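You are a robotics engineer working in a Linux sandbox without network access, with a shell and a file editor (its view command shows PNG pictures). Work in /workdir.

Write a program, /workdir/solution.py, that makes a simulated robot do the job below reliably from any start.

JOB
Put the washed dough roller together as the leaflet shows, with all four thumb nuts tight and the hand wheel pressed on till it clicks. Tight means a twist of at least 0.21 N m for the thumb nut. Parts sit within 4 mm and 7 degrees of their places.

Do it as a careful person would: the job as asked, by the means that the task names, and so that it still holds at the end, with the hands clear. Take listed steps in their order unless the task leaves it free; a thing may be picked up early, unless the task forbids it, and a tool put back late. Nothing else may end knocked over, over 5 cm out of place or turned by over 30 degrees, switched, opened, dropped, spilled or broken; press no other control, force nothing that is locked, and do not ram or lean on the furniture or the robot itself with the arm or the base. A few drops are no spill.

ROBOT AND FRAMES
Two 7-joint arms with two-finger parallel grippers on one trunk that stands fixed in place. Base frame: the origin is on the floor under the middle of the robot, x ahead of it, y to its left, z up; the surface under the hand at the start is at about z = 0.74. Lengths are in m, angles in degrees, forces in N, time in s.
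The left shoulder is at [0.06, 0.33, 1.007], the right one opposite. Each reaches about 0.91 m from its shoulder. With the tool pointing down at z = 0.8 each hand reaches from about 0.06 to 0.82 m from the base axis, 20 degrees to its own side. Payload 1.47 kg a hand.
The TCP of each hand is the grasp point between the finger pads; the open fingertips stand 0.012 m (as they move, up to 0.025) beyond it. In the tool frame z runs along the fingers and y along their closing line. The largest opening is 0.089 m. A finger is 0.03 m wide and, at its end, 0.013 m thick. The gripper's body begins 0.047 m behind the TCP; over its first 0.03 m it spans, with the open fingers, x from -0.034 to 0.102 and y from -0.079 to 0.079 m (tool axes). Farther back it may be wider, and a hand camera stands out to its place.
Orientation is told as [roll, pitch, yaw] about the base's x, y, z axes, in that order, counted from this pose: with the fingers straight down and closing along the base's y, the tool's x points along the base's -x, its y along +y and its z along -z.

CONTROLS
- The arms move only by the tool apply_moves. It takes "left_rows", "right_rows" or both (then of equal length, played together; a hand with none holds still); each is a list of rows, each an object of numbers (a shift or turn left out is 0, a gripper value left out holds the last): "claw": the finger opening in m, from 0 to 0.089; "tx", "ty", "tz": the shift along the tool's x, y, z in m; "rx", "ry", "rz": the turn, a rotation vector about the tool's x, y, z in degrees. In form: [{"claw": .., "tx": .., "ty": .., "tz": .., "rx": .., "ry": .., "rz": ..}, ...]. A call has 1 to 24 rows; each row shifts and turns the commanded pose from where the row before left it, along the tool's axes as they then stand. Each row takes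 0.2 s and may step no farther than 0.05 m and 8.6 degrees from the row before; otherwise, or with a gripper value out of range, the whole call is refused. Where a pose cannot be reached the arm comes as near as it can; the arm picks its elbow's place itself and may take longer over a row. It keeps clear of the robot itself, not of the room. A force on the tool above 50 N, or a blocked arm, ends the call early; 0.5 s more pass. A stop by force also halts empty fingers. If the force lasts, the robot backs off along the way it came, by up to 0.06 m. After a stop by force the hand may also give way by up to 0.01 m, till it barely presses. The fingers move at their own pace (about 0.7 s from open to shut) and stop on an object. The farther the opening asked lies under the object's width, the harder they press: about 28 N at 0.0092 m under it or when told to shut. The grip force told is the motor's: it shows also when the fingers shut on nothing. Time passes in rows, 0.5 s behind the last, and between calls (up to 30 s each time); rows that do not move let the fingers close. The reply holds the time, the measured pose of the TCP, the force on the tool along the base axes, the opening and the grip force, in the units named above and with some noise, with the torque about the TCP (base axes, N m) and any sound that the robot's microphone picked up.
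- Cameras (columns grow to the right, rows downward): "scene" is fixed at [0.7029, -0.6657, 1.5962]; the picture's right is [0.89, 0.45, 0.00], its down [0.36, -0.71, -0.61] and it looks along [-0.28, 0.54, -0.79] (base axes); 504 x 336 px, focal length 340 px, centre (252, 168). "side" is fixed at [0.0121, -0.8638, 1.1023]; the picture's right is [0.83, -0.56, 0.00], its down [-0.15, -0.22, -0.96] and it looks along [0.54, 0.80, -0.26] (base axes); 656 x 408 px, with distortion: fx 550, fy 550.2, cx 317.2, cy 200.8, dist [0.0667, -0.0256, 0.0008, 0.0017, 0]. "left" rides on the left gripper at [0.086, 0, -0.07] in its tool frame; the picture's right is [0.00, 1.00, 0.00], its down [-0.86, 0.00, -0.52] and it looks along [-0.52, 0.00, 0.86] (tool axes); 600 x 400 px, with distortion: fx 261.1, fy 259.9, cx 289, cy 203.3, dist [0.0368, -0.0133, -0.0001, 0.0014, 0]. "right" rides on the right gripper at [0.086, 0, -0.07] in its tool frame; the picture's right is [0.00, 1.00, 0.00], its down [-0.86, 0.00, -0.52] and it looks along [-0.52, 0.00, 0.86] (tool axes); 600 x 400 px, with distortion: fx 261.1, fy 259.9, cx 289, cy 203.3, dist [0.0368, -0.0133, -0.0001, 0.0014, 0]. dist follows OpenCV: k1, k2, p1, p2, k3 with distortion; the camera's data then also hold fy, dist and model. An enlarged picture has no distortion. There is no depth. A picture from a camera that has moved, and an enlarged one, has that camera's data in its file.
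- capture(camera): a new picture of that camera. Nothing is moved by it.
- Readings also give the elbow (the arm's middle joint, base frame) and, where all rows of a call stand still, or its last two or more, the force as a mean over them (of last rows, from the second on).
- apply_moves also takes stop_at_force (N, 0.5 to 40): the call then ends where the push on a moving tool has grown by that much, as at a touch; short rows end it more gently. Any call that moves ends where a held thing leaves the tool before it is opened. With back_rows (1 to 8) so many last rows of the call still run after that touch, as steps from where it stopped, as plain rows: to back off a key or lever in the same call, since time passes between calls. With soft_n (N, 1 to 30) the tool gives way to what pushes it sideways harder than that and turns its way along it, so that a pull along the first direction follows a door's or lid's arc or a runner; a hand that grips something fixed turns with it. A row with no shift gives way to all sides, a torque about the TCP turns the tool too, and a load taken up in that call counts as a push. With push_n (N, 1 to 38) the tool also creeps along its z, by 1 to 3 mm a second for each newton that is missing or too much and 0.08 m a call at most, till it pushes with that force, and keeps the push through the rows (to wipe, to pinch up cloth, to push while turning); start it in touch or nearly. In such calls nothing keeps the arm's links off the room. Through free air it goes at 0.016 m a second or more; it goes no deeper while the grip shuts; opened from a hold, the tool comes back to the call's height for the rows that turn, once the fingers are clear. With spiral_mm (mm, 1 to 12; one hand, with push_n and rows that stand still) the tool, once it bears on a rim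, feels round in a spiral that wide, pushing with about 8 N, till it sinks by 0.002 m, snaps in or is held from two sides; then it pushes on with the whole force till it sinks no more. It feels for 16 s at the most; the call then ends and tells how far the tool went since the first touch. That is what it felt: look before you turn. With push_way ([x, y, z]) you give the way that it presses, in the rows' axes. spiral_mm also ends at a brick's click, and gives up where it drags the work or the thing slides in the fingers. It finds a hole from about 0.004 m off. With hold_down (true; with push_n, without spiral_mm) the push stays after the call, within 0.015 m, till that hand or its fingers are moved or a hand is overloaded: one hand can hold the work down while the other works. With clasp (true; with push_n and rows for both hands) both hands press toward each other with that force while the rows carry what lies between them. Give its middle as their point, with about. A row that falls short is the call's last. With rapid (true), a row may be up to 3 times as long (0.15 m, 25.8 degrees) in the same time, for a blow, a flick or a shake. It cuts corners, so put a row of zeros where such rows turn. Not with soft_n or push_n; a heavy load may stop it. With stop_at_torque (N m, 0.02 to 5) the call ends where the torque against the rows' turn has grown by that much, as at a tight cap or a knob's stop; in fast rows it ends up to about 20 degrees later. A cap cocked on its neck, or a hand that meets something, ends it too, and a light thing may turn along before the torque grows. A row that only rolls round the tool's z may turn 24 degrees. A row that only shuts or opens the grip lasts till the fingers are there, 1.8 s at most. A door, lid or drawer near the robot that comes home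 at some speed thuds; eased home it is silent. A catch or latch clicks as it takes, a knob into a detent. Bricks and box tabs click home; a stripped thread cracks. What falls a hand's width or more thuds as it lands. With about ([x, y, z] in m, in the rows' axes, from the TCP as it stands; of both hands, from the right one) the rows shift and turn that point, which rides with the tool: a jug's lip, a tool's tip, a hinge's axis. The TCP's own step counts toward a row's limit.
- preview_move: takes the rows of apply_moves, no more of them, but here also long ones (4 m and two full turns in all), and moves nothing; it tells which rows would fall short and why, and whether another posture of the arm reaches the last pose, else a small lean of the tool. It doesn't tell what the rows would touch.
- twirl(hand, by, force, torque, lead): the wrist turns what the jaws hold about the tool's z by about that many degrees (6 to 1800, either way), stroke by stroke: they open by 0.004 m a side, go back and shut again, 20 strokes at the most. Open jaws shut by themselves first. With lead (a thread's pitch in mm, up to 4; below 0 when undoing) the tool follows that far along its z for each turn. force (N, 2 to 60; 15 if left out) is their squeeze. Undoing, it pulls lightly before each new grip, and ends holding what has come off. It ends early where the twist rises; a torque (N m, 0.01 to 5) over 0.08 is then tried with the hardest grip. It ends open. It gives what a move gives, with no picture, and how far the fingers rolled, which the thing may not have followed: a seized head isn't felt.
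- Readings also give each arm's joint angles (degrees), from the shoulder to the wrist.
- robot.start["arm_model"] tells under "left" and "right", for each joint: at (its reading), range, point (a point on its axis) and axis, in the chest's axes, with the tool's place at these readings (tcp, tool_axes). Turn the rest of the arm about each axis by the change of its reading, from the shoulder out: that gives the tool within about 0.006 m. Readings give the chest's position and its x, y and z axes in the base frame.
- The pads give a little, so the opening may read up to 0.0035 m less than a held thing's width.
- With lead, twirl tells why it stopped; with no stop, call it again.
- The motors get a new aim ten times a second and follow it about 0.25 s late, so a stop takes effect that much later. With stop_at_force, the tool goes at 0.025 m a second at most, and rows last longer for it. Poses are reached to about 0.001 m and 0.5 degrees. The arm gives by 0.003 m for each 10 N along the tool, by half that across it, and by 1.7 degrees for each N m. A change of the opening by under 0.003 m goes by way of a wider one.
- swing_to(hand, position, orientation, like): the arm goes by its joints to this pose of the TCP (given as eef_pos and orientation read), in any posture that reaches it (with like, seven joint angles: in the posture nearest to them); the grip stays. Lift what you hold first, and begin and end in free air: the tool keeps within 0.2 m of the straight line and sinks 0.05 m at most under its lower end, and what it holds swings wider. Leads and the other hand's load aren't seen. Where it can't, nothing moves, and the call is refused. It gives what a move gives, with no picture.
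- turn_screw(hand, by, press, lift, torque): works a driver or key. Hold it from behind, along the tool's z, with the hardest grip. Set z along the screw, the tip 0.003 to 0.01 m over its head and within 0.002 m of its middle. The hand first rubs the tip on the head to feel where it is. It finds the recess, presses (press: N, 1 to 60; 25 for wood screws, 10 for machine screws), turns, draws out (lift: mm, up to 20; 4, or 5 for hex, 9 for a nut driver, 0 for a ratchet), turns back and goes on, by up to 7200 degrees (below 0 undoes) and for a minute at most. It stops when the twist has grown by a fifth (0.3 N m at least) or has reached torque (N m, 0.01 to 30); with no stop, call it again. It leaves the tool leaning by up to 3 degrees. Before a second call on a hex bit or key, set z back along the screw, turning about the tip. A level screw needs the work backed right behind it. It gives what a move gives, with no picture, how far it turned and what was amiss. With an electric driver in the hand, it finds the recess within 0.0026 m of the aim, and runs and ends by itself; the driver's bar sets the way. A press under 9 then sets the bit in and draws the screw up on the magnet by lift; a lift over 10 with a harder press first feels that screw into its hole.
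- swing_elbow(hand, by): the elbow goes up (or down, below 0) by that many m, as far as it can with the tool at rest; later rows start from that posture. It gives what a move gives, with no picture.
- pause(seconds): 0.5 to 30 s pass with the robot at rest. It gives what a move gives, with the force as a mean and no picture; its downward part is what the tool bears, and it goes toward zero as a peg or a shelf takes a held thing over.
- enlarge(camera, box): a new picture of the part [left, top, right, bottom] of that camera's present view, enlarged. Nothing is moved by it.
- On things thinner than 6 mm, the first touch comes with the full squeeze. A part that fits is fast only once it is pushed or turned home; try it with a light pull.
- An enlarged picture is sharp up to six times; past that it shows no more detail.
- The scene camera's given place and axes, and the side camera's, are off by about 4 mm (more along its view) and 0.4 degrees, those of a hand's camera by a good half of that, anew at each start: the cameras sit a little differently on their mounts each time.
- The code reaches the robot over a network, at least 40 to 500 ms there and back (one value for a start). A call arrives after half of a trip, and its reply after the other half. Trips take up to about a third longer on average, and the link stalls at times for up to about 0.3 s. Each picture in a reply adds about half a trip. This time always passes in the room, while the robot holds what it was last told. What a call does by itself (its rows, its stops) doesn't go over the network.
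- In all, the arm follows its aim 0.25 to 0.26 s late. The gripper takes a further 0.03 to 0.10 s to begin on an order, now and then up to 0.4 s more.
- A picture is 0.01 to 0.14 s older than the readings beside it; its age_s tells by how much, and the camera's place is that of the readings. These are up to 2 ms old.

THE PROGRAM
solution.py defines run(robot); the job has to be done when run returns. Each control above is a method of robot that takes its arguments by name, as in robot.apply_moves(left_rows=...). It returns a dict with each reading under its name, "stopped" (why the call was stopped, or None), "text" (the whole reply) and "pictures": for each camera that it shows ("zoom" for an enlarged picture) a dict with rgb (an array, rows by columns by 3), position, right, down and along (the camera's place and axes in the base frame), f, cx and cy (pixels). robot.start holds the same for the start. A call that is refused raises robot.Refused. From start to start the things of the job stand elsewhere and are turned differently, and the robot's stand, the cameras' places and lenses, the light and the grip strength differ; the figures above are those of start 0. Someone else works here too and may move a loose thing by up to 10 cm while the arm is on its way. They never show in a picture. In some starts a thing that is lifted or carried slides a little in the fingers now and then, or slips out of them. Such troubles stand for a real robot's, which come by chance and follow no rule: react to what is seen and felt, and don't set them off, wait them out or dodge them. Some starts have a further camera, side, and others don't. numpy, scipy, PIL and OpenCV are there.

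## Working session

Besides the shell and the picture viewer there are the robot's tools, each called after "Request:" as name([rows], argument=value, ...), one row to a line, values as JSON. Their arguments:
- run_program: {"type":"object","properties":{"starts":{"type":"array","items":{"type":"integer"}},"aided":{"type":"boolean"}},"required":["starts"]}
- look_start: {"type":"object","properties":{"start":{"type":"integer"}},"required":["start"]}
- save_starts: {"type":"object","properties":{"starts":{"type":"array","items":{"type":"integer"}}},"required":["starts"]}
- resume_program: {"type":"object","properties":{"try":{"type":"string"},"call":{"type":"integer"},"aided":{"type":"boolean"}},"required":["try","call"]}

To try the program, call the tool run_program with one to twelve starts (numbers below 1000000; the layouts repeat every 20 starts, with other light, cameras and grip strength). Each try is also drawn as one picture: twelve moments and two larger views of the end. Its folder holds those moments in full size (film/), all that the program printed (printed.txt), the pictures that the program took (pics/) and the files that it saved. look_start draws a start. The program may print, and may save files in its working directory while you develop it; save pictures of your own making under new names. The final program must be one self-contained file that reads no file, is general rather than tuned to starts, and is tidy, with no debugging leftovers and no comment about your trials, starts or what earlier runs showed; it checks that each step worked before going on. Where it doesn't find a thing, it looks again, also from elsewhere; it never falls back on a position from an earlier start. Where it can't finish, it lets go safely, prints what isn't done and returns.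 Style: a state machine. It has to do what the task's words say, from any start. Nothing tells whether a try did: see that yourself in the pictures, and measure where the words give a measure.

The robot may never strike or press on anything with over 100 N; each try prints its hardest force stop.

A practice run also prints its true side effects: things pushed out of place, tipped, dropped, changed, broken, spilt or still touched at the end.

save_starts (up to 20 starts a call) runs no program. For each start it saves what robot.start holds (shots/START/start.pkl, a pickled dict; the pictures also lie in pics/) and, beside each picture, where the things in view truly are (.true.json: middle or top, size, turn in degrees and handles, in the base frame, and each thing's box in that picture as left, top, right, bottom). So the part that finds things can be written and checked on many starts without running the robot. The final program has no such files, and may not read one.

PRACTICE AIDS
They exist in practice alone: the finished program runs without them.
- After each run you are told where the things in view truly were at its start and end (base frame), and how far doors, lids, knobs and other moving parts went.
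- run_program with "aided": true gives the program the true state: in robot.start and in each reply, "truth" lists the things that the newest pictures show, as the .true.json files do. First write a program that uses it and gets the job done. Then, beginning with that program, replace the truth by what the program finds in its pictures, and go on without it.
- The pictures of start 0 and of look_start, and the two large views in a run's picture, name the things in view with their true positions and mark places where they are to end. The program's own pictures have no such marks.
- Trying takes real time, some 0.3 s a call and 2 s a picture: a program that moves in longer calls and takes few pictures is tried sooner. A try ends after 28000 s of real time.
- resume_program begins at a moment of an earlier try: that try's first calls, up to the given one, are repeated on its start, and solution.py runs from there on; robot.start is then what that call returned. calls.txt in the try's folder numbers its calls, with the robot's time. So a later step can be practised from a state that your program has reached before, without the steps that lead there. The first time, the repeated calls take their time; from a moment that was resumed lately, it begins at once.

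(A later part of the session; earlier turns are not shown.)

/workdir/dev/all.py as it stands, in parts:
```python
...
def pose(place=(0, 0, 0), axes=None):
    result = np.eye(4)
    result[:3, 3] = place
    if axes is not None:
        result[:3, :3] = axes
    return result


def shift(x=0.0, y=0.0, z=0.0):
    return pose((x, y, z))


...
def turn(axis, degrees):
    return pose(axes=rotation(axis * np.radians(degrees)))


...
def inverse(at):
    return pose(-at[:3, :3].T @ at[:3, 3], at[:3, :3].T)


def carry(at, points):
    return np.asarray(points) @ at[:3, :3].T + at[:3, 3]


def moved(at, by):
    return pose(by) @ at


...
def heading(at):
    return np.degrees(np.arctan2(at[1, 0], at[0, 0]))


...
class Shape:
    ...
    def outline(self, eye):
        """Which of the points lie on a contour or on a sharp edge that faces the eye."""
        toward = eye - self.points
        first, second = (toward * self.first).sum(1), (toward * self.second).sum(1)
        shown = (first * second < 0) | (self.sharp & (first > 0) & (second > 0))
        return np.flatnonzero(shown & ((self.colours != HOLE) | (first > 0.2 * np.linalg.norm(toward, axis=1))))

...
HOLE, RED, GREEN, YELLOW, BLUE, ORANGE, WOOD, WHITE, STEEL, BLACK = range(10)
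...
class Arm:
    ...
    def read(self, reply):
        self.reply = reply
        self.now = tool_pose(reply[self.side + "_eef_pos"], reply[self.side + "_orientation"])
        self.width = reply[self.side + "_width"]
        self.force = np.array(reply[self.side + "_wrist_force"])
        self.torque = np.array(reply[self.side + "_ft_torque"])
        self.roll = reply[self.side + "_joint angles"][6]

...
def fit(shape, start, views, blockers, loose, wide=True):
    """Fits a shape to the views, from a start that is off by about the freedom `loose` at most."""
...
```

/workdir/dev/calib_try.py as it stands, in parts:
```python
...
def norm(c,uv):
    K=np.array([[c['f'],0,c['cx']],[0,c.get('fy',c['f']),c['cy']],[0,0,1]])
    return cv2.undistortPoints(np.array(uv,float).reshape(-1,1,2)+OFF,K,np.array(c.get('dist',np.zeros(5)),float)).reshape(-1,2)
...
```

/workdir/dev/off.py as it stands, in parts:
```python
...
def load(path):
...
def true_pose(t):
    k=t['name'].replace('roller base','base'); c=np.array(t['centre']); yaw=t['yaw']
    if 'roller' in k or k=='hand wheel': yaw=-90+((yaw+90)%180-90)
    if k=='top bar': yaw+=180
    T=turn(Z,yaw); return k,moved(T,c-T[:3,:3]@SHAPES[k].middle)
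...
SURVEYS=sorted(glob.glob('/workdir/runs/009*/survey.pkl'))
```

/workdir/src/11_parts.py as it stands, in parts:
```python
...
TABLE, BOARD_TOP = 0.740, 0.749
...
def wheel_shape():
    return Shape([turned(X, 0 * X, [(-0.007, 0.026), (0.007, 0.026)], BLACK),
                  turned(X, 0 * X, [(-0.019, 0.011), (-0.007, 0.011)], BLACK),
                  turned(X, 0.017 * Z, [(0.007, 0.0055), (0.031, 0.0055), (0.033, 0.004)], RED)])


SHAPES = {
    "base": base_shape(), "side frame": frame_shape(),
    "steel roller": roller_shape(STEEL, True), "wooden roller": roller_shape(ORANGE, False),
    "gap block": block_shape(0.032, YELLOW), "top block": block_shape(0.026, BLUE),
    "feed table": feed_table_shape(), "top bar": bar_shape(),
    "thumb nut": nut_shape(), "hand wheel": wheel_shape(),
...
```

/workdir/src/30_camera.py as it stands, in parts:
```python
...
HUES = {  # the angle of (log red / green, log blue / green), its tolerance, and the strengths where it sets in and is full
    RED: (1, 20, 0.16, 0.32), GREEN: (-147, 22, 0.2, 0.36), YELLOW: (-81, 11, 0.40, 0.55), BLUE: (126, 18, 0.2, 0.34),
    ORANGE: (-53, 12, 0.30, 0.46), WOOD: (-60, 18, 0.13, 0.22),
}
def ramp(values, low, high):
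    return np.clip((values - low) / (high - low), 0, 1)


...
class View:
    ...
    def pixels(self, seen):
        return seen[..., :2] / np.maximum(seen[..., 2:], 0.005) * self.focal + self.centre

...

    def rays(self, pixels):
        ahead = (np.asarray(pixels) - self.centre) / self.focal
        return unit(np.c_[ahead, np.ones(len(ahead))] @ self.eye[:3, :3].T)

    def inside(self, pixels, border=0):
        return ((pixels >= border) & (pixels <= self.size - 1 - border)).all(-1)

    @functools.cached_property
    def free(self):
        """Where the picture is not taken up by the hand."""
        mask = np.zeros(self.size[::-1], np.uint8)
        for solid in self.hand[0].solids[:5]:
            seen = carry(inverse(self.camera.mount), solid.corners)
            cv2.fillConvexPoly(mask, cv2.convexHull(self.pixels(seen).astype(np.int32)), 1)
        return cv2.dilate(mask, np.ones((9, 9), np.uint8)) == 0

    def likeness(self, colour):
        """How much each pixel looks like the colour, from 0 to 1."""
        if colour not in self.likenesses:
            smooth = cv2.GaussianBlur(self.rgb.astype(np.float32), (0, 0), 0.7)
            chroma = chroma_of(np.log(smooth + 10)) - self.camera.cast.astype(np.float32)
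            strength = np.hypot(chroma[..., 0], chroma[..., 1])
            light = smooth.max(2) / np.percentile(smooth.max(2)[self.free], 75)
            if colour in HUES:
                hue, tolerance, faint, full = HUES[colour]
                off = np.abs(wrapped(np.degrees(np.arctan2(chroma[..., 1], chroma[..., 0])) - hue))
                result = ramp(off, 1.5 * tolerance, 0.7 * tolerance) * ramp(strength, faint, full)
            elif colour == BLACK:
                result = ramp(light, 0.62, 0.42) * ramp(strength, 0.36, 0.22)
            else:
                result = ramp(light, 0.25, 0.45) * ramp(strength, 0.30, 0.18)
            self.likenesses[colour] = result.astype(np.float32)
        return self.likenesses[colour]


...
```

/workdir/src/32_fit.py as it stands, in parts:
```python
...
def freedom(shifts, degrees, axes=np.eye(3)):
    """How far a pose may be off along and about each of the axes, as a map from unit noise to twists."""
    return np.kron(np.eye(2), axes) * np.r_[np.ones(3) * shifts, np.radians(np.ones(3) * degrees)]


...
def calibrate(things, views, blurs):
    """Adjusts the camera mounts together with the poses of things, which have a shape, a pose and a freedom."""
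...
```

View /workdir/dev/v.png

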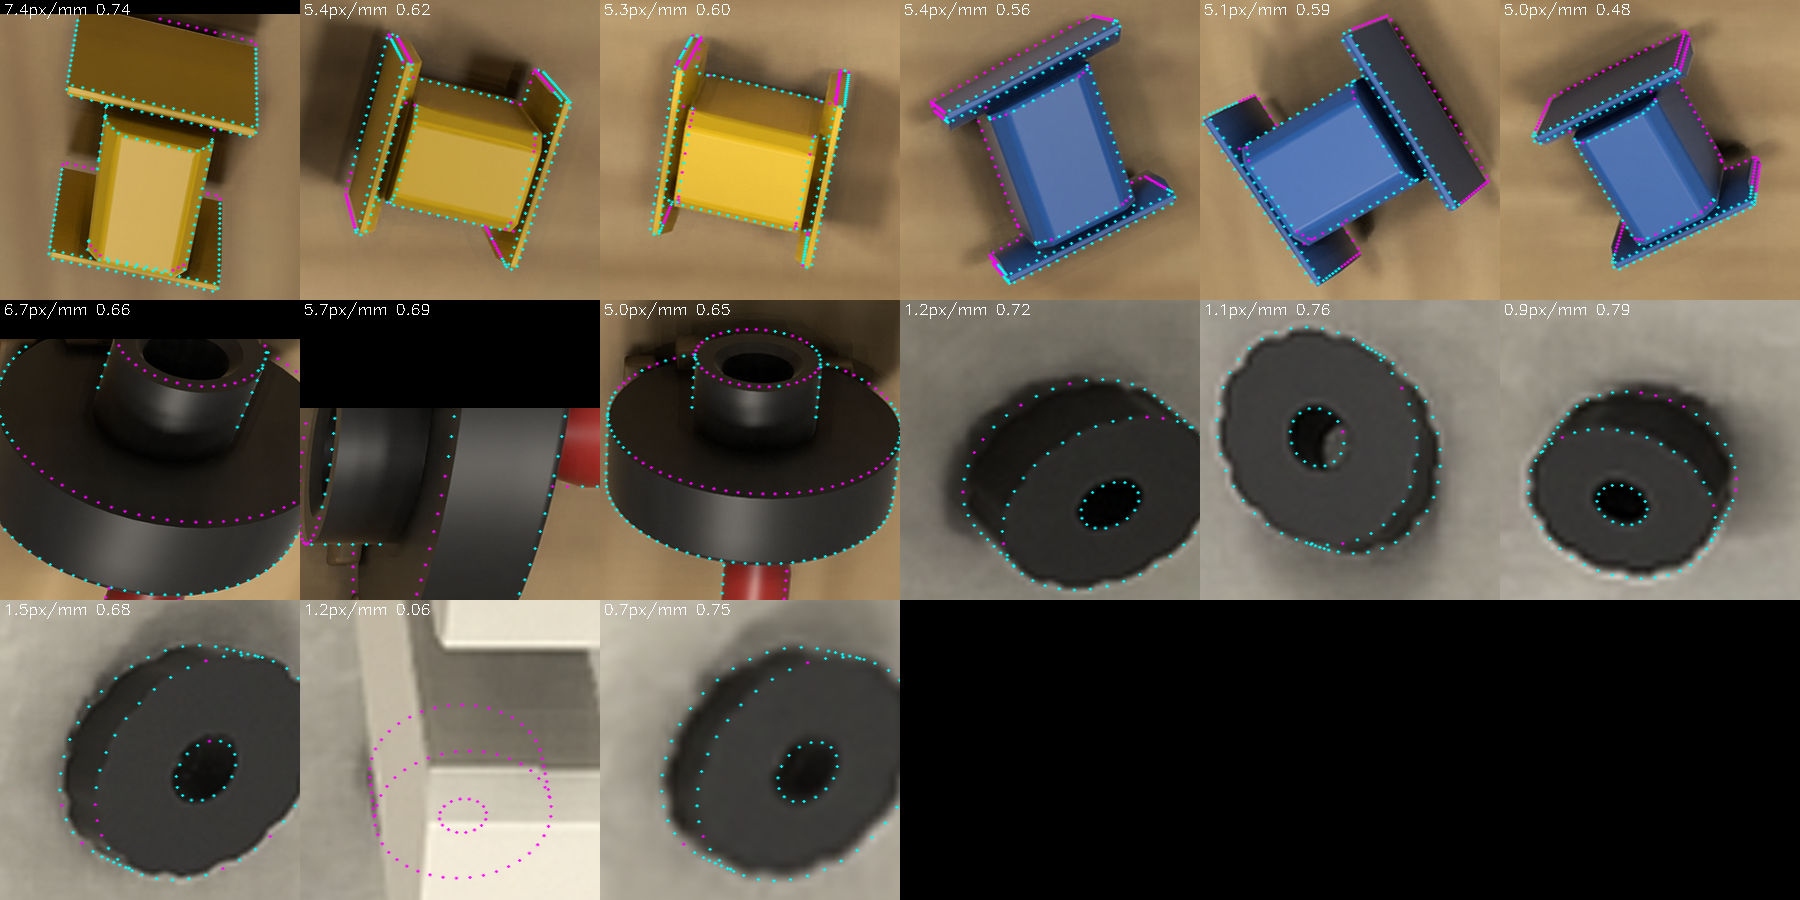

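```bash
cd /workdir && python - <<'E'
s=open('src/11_parts.py').read()
s=s.replace("[(-0.007, 0.026), (0.007, 0.026)]","[(-0.0062, 0.026), (0.007, 0.026)]").replace("[(-0.019, 0.011), (-0.007, 0.011)]","[(-0.0183, 0.011), (-0.0062, 0.011)]")
open('src/11_parts.py','w').write(s)
s=open('src/30_camera.py').read()
s=s.replace("ORANGE: (-53, 12, 0.30, 0.46), WOOD: (-60, 18, 0.13, 0.22)","ORANGE: (-53, 12, 0.28, 0.40), WOOD: (-58, 18, 0.11, 0.19)").replace("YELLOW: (-81, 11, 0.40, 0.55)","YELLOW: (-80, 11, 0.34, 0.50)")
s=s.replace("ramp(light, 0.25, 0.45) * ramp(strength, 0.30, 0.18)","ramp(light, 0.25, 0.45) * ramp(strength, 0.20, 0.11)")
a=s.index("    @functools.cached_property\n    def free"); b=s.index("    def likeness")
s=s[:a]+'''    def covered(self, solids, at, margin):
        """The pixels that the posed solids take up."""
        mask, into = np.zeros(self.size[::-1], np.uint8), inverse(self.eye) @ at
        for solid in solids:
            seen = carry(into, solid.corners)
            if seen[:, 2].max() > 0.02:
                cv2.fillConvexPoly(mask, cv2.convexHull(self.pixels(seen).astype(np.int32)), 1)
        return cv2.dilate(mask, np.ones((2 * margin + 1,) * 2, np.uint8)) > 0

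    @functools.cached_property
    def free(self):
        """Where the picture is not taken up by the hand."""
        return ~self.covered(self.hand[0].solids[:5], self.tool, 3)

'''+s[b:]
open('src/30_camera.py','w').write(s)
E
cat > src/34_find.py <<'E'


# ------------------------------------------------------------------ finding parts

class Chart:
    """A grid over a stretch of the table, onto which the views are laid at a chosen height."""

    def __init__(self, views, low, high, cell, known=()):
        self.views, self.low, self.cell = views, np.array(low), cell
        self.size = tuple(((np.array(high) - low) / cell).astype(int).tolist())
        self.masks = []
        for view in views:
            mask = view.free.copy()
            for shape, at in known:
                mask &= ~view.covered(shape.solids, at, 1)
            self.masks.append(mask.astype(np.float32))

    def places(self, cells):
        return self.low + np.asarray(cells) * self.cell

    def cells(self, places):
        return (np.asarray(places)[..., :2] - self.low) / self.cell

    def blend(self, height, image_of, then=lambda laid: laid):
        """The mean over the views of image_of(view), laid onto the grid; and the weight behind it."""
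        total, weight = 0, 1e-3
        x, y = np.meshgrid(*(self.low[k] + np.arange(self.size[k], dtype=np.float32) * self.cell for k in (0, 1)))
        for view, mask in zip(self.views, self.masks):
            eye = view.eye
            plane = np.array([[self.cell, 0, self.low[0]], [0, self.cell, self.low[1]], [0, 0, height]])
            warp = view.matrix @ eye[:3, :3].T @ (plane - np.outer(eye[:3, 3], Z))
            flags = cv2.INTER_LINEAR | cv2.WARP_INVERSE_MAP
            slant = np.hypot(x - eye[0, 3], y - eye[1, 3]) / (eye[2, 3] - height)
            share = (cv2.warpPerspective(mask, warp, self.size, flags=flags) * ramp(slant, 1.5, 0.4)).astype(np.float32)
            laid = cv2.warpPerspective(image_of(view), warp, self.size, flags=flags, borderMode=cv2.BORDER_REPLICATE)
            total, weight = total + np.atleast_3d(then(laid)) * share[..., None], weight + share
        return (total / np.maximum(weight, 0.25)[..., None]).squeeze(), weight

    def colour(self, colour, height):
        return self.blend(height, lambda view: view.likeness(colour))[0]

    def edges(self, height):
        """The edges at that height, as the cosine and sine of twice their direction, times their strength."""
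        def directions(shade):
            by_x, by_y = (cv2.Scharr(shade, -1, dx, 1 - dx, scale=1 / 32) for dx in (1, 0))
            xx, xy, yy = (cv2.transform(product, np.ones((1, 3))) for product in (by_x ** 2, by_x * by_y, by_y ** 2))
            return np.dstack([yy - xx, -2 * xy]) / (xx + yy + 0.06 ** 2)[..., None]
        return cv2.GaussianBlur(self.blend(height, lambda view: view.shade, directions)[0], (0, 0), 0.8)

    def peaks(self, scores, apart_m, count, least):
        tops = np.argwhere((scores == ndimage.maximum_filter(scores, int(2 * apart_m / self.cell) + 1)) & (scores > least))
        return tops[np.argsort(-scores[tuple(tops.T)])[:count]]


def filtered(image, kernel):
    return cv2.filter2D(image, -1, kernel.astype(np.float32), borderType=cv2.BORDER_CONSTANT)


def standing(shape, turned_so, ground):
    """The pose, over the origin, in which the shape rests on the ground."""
    return moved(turned_so, (ground - carry(turned_so, shape.corners)[:, 2].min()) * Z)


def outline_guesses(chart, shape, resting, yaws, count):
    """Poses where the shape's outline from above meets edges and has the right colour inside."""
    colour = shape.solids[0].colour
    chosen = shape.outline(carry(inverse(resting), carry(resting, shape.middle) + Z))
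    points, tangents = carry(resting, shape.points[chosen]), shape.tangents[chosen] @ resting[:3, :3].T
    level = np.abs(tangents[:, 2]) < 0.7
    heights = points[level, 2]
    height = heights[np.argmax((np.abs(heights - heights[:, None]) < 0.003).sum(1))]
    chosen = level & (np.abs(points[:, 2] - height) < 0.008)
    points, angles = points[chosen], 2 * np.arctan2(tangents[chosen, 1], tangents[chosen, 0])
    faces = [carry(resting, solid.corners) for solid in shape.solids if solid.colour == colour]
    faces = [face for face in faces if face[:, 2].max() > height - 0.008]
    edges, tint = chart.edges(height), chart.colour(colour, height)
    half = int(np.linalg.norm(points[:, :2], axis=1).max() / chart.cell) + 2
    scores = []
    for yaw in yaws:
        kernels, spin = np.zeros((3, 2 * half + 1, 2 * half + 1), np.float32), turn(Z, yaw)
        column, row = (carry(spin, points)[:, :2] / chart.cell + half).round().astype(int).T
        for kernel, wave in zip(kernels, (np.cos, np.sin)):
            np.add.at(kernel, (row, column), wave(angles + 2 * np.radians(yaw)) / len(points))
        for face in faces:
            corners = (carry(spin, face)[:, :2] / chart.cell + half).round().astype(np.int32)
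            cv2.fillConvexPoly(kernels[2], cv2.convexHull(corners), 1)
        met = filtered(edges[..., 0], kernels[0]) + filtered(edges[..., 1], kernels[1])
        scores.append(met * filtered(tint, kernels[2] / kernels[2].sum()))
    best = np.argmax(scores, 0)
    return [shift(*chart.places((column, row))) @ turn(Z, yaws[best[row, column]]) @ resting
            for row, column in chart.peaks(np.max(scores, 0), 0.02, count, 0.07)]


def spot_guesses(chart, colour, radius, heights, count):
    """The middles of patches of the colour that are about that large."""
    half = int(2 * radius / chart.cell)
    distance = np.hypot(*np.mgrid[-half:half + 1, -half:half + 1]) * chart.cell / radius
    inner, outer = distance < 0.8, (distance > 1.4) & (distance < 2)
    scores = [filtered(chart.colour(colour, height), inner / inner.sum() - outer / outer.sum()) for height in heights]
    best, top = np.argmax(scores, 0), np.max(scores, 0)
    return [(np.r_[chart.places((column, row)), heights[best[row, column]]], top[row, column])
            for row, column in chart.peaks(top, 1.2 * radius, count, 0.22)]
E
cat > dev/t_find.py <<'E'
exec(open('/workdir/dev/off.py').read())
COUNT={'side frame':2,'steel roller':1,'wooden roller':1,'feed table':2,'top bar':2}
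for path in SURVEYS[int(sys.argv[1]):int(sys.argv[2])]:
    arms,views,truth=load(path); tp=[true_pose(t) for t in truth]
    def err(k,T):
        c=[(np.linalg.norm(carry(T,SHAPES[k].middle)-carry(U,SHAPES[k].middle)),U) for n,U in tp if n==k]
        if not c: return 'none'
        d,U=min(c,key=lambda x:x[0]); return f'{d*1000:.1f}mm/{(heading(T)-heading(U)+90)%180-90:.0f}'
    t0=time.time()
    ch=Chart(views,(.18,-.35),(.8,.45),.004)
    sh=SHAPES['base']; g=outline_guesses(ch,sh,standing(sh,np.eye(4),TABLE),range(0,180,6),1)[0]
    base=types.SimpleNamespace(shape=sh,at=g,loose=freedom((.005,.005,.00005),(0,0,3))); e0=err('base',g)
    base.at=fit(sh,g,views,[],base.loose).at
    calibrate([base],views,(.003,.002,.0015,.001,.0005)); print(path[-22:-11],'base',e0,err('base',base.at),round(time.time()-t0,1))
    known=[(sh,base.at)]; by=base.at[1,3]
    for k,n in COUNT.items():
        t0=time.time(); sh=SHAPES[k]
        ch=Chart(views,(.16,by-.62),(.88,by+.62),.003,known)
        gs=outline_guesses(ch,sh,standing(sh,np.eye(4),.753 if k=='top bar' else .747),range(0,360 if k=='steel roller' else 180,6),n+3); t1=time.time()
        fs=[fit(sh,g,views,known,freedom((.005,.005,.008),(0 if 'roller' in k else 1,3,3),g[:3,:3])) for g in gs]
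        print('  ',k,[f'{err(k,g)}>{err(k,f.at)} {f.support:.2f}' for g,f in zip(gs,fs)],round(t1-t0,1),round(time.time()-t1,1))
        known+=[(sh,f.at) for f in sorted(fs,key=lambda f:-f.support)[:n]]
    ch=Chart(views,(.16,by-.62),(.88,by+.62),.002,known)
    for k,col,r,h,n in (('hand wheel',BLACK,.022,.78,1),('gap block',YELLOW,.014,.768,2),('top block',BLUE,.013,.765,2),('thumb nut',BLACK,.015,.756,4)):
        t0=time.time(); gs=spot_guesses(ch,col,r,[h],n+3)
        print('  ',k,[f'{err(k,pose(p-SHAPES[k].middle*(1,1,1))).split("/")[0]} {s:.2f}' for p,s in gs],round(time.time()-t0,1))
E
python dev/t_find.py 0 5 > /tmp/a.txt & python dev/t_find.py 5 10 > /tmp/b.txt; wait; cat /tmp/a.txt /tmp/b.txt | tr -d "'" | cut -c1-250
```

```text
009_start10 base 0.0mm/1 0.5mm/0 2.1
   side frame [2.2mm/0>0.8mm/-0 0.45, 2.8mm/0>1.0mm/-0 0.57, 643.5mm/6>637.7mm/6 0.05, 627.0mm/0>620.4mm/-0 0.09, 58.2mm/-6>57.1mm/1 0.18] 2.4 1.1
   steel roller [2.1mm/1>1.5mm/0 0.40, 638.9mm/-5>644.0mm/-6 0.11, 829.9mm/-5>845.2mm/-5 0.25, 767.0mm/-5>790.1mm/-4 0.21] 3.4 0.9
   wooden roller [2.9mm/1>1.3mm/0 0.48] 2.0 0.2
   feed table [2.5mm/-3>1.1mm/-0 0.65, 2.7mm/1>0.5mm/0 0.63, 54.3mm/-87>57.4mm/-87 0.08] 2.4 0.5
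   top bar [3.3mm/1>2.9mm/-1 0.44, 3.0mm/1>0.5mm/0 0.47, 764.4mm/85>757.7mm/86 0.26, 752.1mm/85>756.4mm/86 0.36, 464.4mm/1>466.8mm/-2 0.31] 1.2 0.9
   hand wheel [13.9mm 0.80, 925.3mm 0.64, 219.0mm 0.59, 368.6mm 0.58] 0.7
   gap block [14.7mm 0.96, 14.5mm 0.89, 330.4mm 0.63] 0.7
   top block [3.7mm 0.91, 4.4mm 0.89] 0.6
   thumb nut [7.1mm 0.96, 274.8mm 0.95, 106.0mm 0.77, 183.0mm 0.72, 217.7mm 0.69, 696.0mm 0.68, 143.0mm 0.66] 0.1
009_start11 base 1.0mm/0 0.6mm/0 1.8
   side frame [2.1mm/1>1.1mm/0 0.50, 2.7mm/1>0.9mm/0 0.57, 434.4mm/1>434.8mm/3 0.11, 420.8mm/7>412.4mm/3 0.10, 493.4mm/-89>487.4mm/88 0.14] 1.5 1.3
   steel roller [2.9mm/-0>1.2mm/0 0.49, 45.9mm/0>47.0mm/0 0.19, 766.3mm/-6>763.9mm/-5 0.15, 544.8mm/-0>549.2mm/-0 0.16] 3.8 1.3
   wooden roller [2.3mm/0>0.8mm/0 0.46] 1.8 0.2
   feed table [7.6mm/-1>0.8mm/0 0.61, 2.3mm/0>0.3mm/-0 0.62, 57.5mm/-84>54.5mm/-84 0.11] 1.7 0.4
   top bar [3.2mm/0>0.3mm/0 0.61, 3.2mm/0>0.5mm/-0 0.62, 861.2mm/0>864.1mm/1 0.28, 898.0mm/0>908.3mm/-0 0.41, 732.4mm/-90>734.9mm/-87 0.24] 1.4 1.0
   hand wheel [11.5mm 0.81, 144.3mm 0.65, 858.9mm 0.65, 381.9mm 0.60] 0.8
   gap block [12.6mm 0.98, 12.1mm 0.95] 0.9
   top block [7.2mm 0.94, 12.4mm 0.80, 276.2mm 0.26] 0.8
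   thumb nut [147.6mm 0.85, 155.0mm 0.79, 3.0mm 0.78, 289.7mm 0.75, 640.4mm 0.69, 309.1mm 0.66, 291.6mm 0.65] 0.2
009_start12 base 1.0mm/0 0.4mm/-0 1.5
   side frame [2.3mm/0>0.9mm/-0 0.42, 2.0mm/0>1.2mm/-0 0.55, 516.9mm/-90>518.3mm/89 0.14, 254.6mm/84>253.3mm/81 0.13, 281.7mm/-90>286.8mm/-85 0.13] 1.8 1.2
   steel roller [3.0mm/-0>1.0mm/0 0.46, 41.1mm/-0>52.2mm/1 0.20, 764.3mm/-90>769.1mm/87 0.16, 505.2mm/0>509.1mm/1 0.18] 3.1 1.1
   wooden roller [2.6mm/0>1.2mm/0 0.40] 1.4 0.2
   feed table [7.1mm/0>0.5mm/-0 0.52, 2.6mm/0>0.4mm/-0 0.55] 1.8 0.3
   top bar [3.4mm/0>0.6mm/0 0.53, 3.4mm/0>0.9mm/-0 0.56, 848.9mm/0>857.9mm/2 0.24, 818.0mm/0>832.1mm/0 0.25, 719.2mm/-90>723.7mm/-89 0.20] 1.2 0.9
   hand wheel [14.2mm 0.89, 125.3mm 0.60, 844.2mm 0.60, 342.6mm 0.59] 0.9
   gap block [12.2mm 0.90, 11.3mm 0.84] 0.6
   top block [3.2mm 0.92, 12.6mm 0.91] 0.7
   thumb nut [357.2mm 0.98, 257.4mm 0.70, 57.1mm 0.69, 135.7mm 0.67, 246.5mm 0.67, 15.8mm 0.66, 99.9mm 0.66] 0.2
009_start15 base 1.4mm/1 0.3mm/-0 2.0
   side frame [2.6mm/0>0.7mm/-0 0.47, 2.2mm/0>0.6mm/0 0.61, 176.8mm/-6>177.4mm/-9 0.14, 533.0mm/84>525.4mm/87 0.16, 469.7mm/6>467.1mm/7 0.05] 1.7 1.1
   steel roller [2.2mm/2>0.8mm/0 0.50, 2.1mm/2>3.5mm/-1 0.30, 44.9mm/2>54.8mm/2 0.19, 306.8mm/86>315.1mm/85 0.13] 2.9 0.8
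   wooden roller [3.7mm/2>1.0mm/0 0.48] 1.9 0.2
   feed table [3.0mm/2>0.7mm/0 0.60, 3.8mm/-2>0.7mm/-0 0.58] 2.2 0.4
   top bar [3.0mm/2>0.5mm/0 0.68, 3.3mm/2>0.9mm/-0 0.62, 498.5mm/-88>492.4mm/89 0.25, 736.0mm/-88>745.4mm/-89 0.23, 727.0mm/-88>739.0mm/-89 0.24] 1.3 0.7
   hand wheel [14.1mm 0.90, 132.2mm 0.65, 128.7mm 0.62, 325.1mm 0.61] 0.7
   gap block [3.8mm 0.95, 3.2mm 0.84] 0.6
   top block [11.8mm 0.95, 3.3mm 0.91, 253.0mm 0.22] 0.6
   thumb nut [9.7mm 0.99, 14.5mm 0.77, 190.9mm 0.70, 128.5mm 0.68, 198.2mm 0.64, 48.9mm 0.63, 101.0mm 0.61] 0.1
009_start18 base 1.4mm/1 0.7mm/0 1.6
   side frame [2.0mm/0>0.9mm/-0 0.58, 2.5mm/0>1.3mm/-0 0.46, 484.5mm/6>477.0mm/11 0.10, 503.7mm/-84>502.5mm/-90 0.14, 561.9mm/-90>566.1mm/-90 0.11] 1.8 0.9
   steel roller [3.7mm/-0>1.4mm/-0 0.48, 45.1mm/0>49.5mm/-0 0.18, 447.7mm/-78>441.4mm/-74 0.14, 656.2mm/-6>657.1mm/1 0.25] 2.9 0.7
   wooden roller [3.2mm/0>0.9mm/-0 0.50] 1.4 0.3
   feed table [3.4mm/0>1.0mm/0 0.58, 6.8mm/2>0.5mm/0 0.60, 54.2mm/-90>56.5mm/-89 0.14] 1.9 0.4
   top bar [3.1mm/0>0.8mm/-0 0.66, 3.1mm/0>0.4mm/0 0.65, 207.8mm/-84>210.2mm/-85 0.15, 717.6mm/-90>723.8mm/89 0.23, 765.2mm/-60>773.5mm/-59 0.16] 1.1 0.7
   hand wheel [12.6mm 0.85, 133.3mm 0.64, 354.2mm 0.61, 801.6mm 0.60] 0.7
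   gap block [12.5mm 0.90, 12.1mm 0.86] 0.7
   top block [12.4mm 0.90, 3.7mm 0.89, 170.4mm 0.23] 0.6
   thumb nut [150.3mm 0.96, 9.2mm 0.91, 179.8mm 0.78, 157.3mm 0.76, 174.3mm 0.71, 123.0mm 0.66, 69.4mm 0.63] 0.2
009_start19 base 1.0mm/-3 0.2mm/0 2.4
   side frame [2.0mm/0>1.0mm/-0 0.46, 2.7mm/0>0.6mm/-0 0.56, 523.3mm/84>522.0mm/88 0.13, 456.9mm/6>454.9mm/7 0.08, 192.7mm/6>200.9mm/2 0.10] 2.1 0.9
   steel roller [677.5mm/2>684.6mm/1 0.23, 797.1mm/-82>800.0mm/-86 0.18, 3.2mm/2>1.0mm/-0 0.49, 38.1mm/2>39.7mm/3 0.20] 3.0 0.9
   wooden roller [2.9mm/2>0.4mm/-0 0.53] 1.9 0.2
   feed table [3.1mm/2>1.1mm/-0 0.56, 2.9mm/2>0.6mm/-1 0.60, 54.6mm/86>55.0mm/-89 0.15, 58.2mm/-82>54.5mm/-85 0.11] 2.5 1.2
   top bar [3.0mm/2>0.9mm/-0 0.67, 3.2mm/2>0.7mm/-0 0.65, 759.6mm/-88>765.6mm/-88 0.33, 750.7mm/-88>756.7mm/-88 0.30, 242.3mm/-88>252.5mm/-89 0.16] 1.2 0.9
   hand wheel [13.5mm 0.83, 186.1mm 0.61, 792.5mm 0.60, 135.2mm 0.59] 0.6
   gap block [3.0mm 0.83, 3.2mm 0.81, 503.3mm 0.68] 0.6
   top block [11.3mm 0.93, 11.9mm 0.82, 383.9mm 0.56] 0.6
   thumb nut [117.9mm 0.97, 4.2mm 0.94, 411.4mm 0.91, 82.2mm 0.83, 91.5mm 0.71, 838.4mm 0.61, 831.2mm 0.59] 0.1
/009_start4 base 2.0mm/2 0.3mm/-0 1.8
   side frame [2.1mm/0>1.1mm/-0 0.45, 2.0mm/0>0.9mm/0 0.56, 472.0mm/0>474.9mm/3 0.11, 192.0mm/-6>201.7mm/-10 0.06, 502.6mm/-84>496.3mm/-84 0.14] 2.1 1.3
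   steel roller [2.3mm/-1>0.7mm/-0 0.53, 47.0mm/-1>53.7mm/-1 0.17, 613.4mm/-7>609.4mm/-13 0.13, 431.1mm/-85>431.0mm/90 0.15] 3.4 1.1
   wooden roller [2.2mm/-1>0.6mm/-1 0.47] 1.9 0.2
   feed table [7.1mm/-2>0.9mm/0 0.59, 2.5mm/-1>0.5mm/-0 0.59] 2.2 0.4
   top bar [3.2mm/-1>1.2mm/-1 0.57, 3.2mm/-1>0.4mm/-0 0.55, 169.7mm/83>171.6mm/87 0.21, 202.1mm/89>201.2mm/87 0.17, 757.0mm/89>767.0mm/-90 0.27] 1.0 0.9
   hand wheel [12.7mm 0.92, 128.5mm 0.69, 77.9mm 0.65, 857.8mm 0.64] 0.6
   gap block [12.2mm 0.89, 14.0mm 0.87] 0.9
   top block [3.2mm 0.94, 4.3mm 0.92, 379.2mm 0.25] 0.7
   thumb nut [6.3mm 0.98, 9.9mm 0.95, 164.6mm 0.84, 235.0mm 0.81, 79.6mm 0.77, 407.8mm 0.67, 123.5mm 0.67] 0.3
/009_start6 base 1.4mm/2 0.4mm/0 2.2
   side frame [2.4mm/0>1.4mm/-0 0.48, 2.0mm/0>1.1mm/-0 0.55, 475.0mm/0>472.9mm/-4 0.06, 170.7mm/-6>168.8mm/-8 0.11, 530.6mm/-84>525.2mm/-85 0.14] 2.1 1.1
   steel roller [3.1mm/2>1.1mm/1 0.51, 44.4mm/-4>51.6mm/-0 0.18, 582.4mm/-4>585.8mm/-8 0.14, 794.1mm/-88>796.6mm/-89 0.18] 2.6 1.0
   wooden roller [2.7mm/2>0.9mm/0 0.46] 1.8 0.2
   feed table [2.6mm/2>0.9mm/1 0.58, 2.6mm/2>0.7mm/0 0.61, 54.1mm/86>56.3mm/89 0.14] 2.4 0.6
   top bar [3.2mm/2>0.7mm/0 0.57, 3.4mm/2>0.5mm/0 0.60, 784.6mm/86>790.1mm/86 0.35, 763.2mm/86>772.7mm/90 0.31, 497.1mm/86>495.4mm/80 0.25] 1.5 0.9
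   hand wheel [14.6mm 0.89, 800.4mm 0.63, 128.5mm 0.62, 330.1mm 0.61] 0.8
   gap block [12.1mm 0.86, 3.3mm 0.84] 0.8
   top block [11.3mm 0.98, 3.2mm 0.97, 458.6mm 0.24, 460.0mm 0.24, 461.4mm 0.24] 0.8
   thumb nut [9.8mm 0.97, 9.2mm 0.90, 368.0mm 0.75, 376.0mm 0.72, 230.6mm 0.71, 131.2mm 0.69, 242.7mm 0.65] 0.3
/009_start7 base 2.2mm/-1 0.5mm/-0 1.6
   side frame [2.1mm/0>0.8mm/0 0.44, 2.0mm/0>1.0mm/0 0.59, 519.2mm/-90>512.6mm/90 0.17, 448.1mm/0>442.7mm/-3 0.09, 138.7mm/-6>132.5mm/-2 0.06] 1.8 1.0
   steel roller [2.9mm/-0>1.3mm/-0 0.48, 46.1mm/0>47.5mm/-0 0.19, 661.6mm/0>664.9mm/2 0.16, 769.2mm/78>764.9mm/80 0.17] 2.7 0.8
   wooden roller [2.4mm/0>1.0mm/-0 0.46] 1.9 0.3
   feed table [2.3mm/0>0.6mm/0 0.59, 2.0mm/5>0.9mm/-0 0.64, 56.4mm/84>55.9mm/90 0.15] 2.1 0.6
   top bar [3.2mm/0>1.0mm/-0 0.62, 3.2mm/0>0.7mm/0 0.59, 851.3mm/0>860.3mm/1 0.27, 720.8mm/-90>722.3mm/-90 0.28, 714.8mm/-90>706.7mm/-89 0.25] 1.6 0.9
   hand wheel [14.6mm 0.86, 73.4mm 0.64, 842.8mm 0.61, 343.5mm 0.60] 0.6
   gap block [12.0mm 0.88, 12.2mm 0.87] 0.8
   top block [13.5mm 0.98, 3.2mm 0.93] 0.7
   thumb nut [357.3mm 0.86, 73.5mm 0.75, 283.9mm 0.73, 286.7mm 0.71, 294.9mm 0.69, 314.0mm 0.67, 348.2mm 0.66] 0.1
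/009_start8 base 1.4mm/-1 0.3mm/-0 1.5
   side frame [2.8mm/0>0.9mm/0 0.51, 2.0mm/0>0.8mm/0 0.60, 471.2mm/6>471.0mm/9 0.07, 508.6mm/-84>510.3mm/-86 0.13, 568.1mm/-90>572.2mm/-89 0.18] 2.3 1.1
   steel roller [4.0mm/-0>1.8mm/0 0.55, 44.9mm/0>59.1mm/4 0.19, 773.1mm/-84>780.1mm/-84 0.20, 746.5mm/-6>740.7mm/-1 0.21] 2.8 0.7
   wooden roller [2.3mm/0>1.7mm/0 0.55] 1.8 0.2
   feed table [2.6mm/0>0.5mm/0 0.57, 2.6mm/0>0.3mm/0 0.62, 62.1mm/0>62.0mm/0 0.27, 81.0mm/0>80.9mm/2 0.06] 2.1 0.7
   top bar [3.1mm/0>0.8mm/0 0.60, 3.1mm/0>0.4mm/0 0.59, 201.4mm/-84>208.2mm/-83 0.13, 745.0mm/-84>749.3mm/-84 0.25, 726.3mm/-90>735.1mm/89 0.24] 1.2 0.6
   hand wheel [14.5mm 0.88, 130.7mm 0.67, 350.1mm 0.61, 811.0mm 0.60] 0.6
   gap block [3.8mm 0.87, 11.2mm 0.78] 0.7
   top block [3.2mm 0.90, 12.0mm 0.82, 245.8mm 0.69, 299.9mm 0.53, 308.2mm 0.23] 0.7
   thumb nut [9.7mm 0.97, 154.5mm 0.93, 11.6mm 0.82, 190.5mm 0.79, 298.0mm 0.72, 97.9mm 0.67, 313.4mm 0.67] 0.2
```

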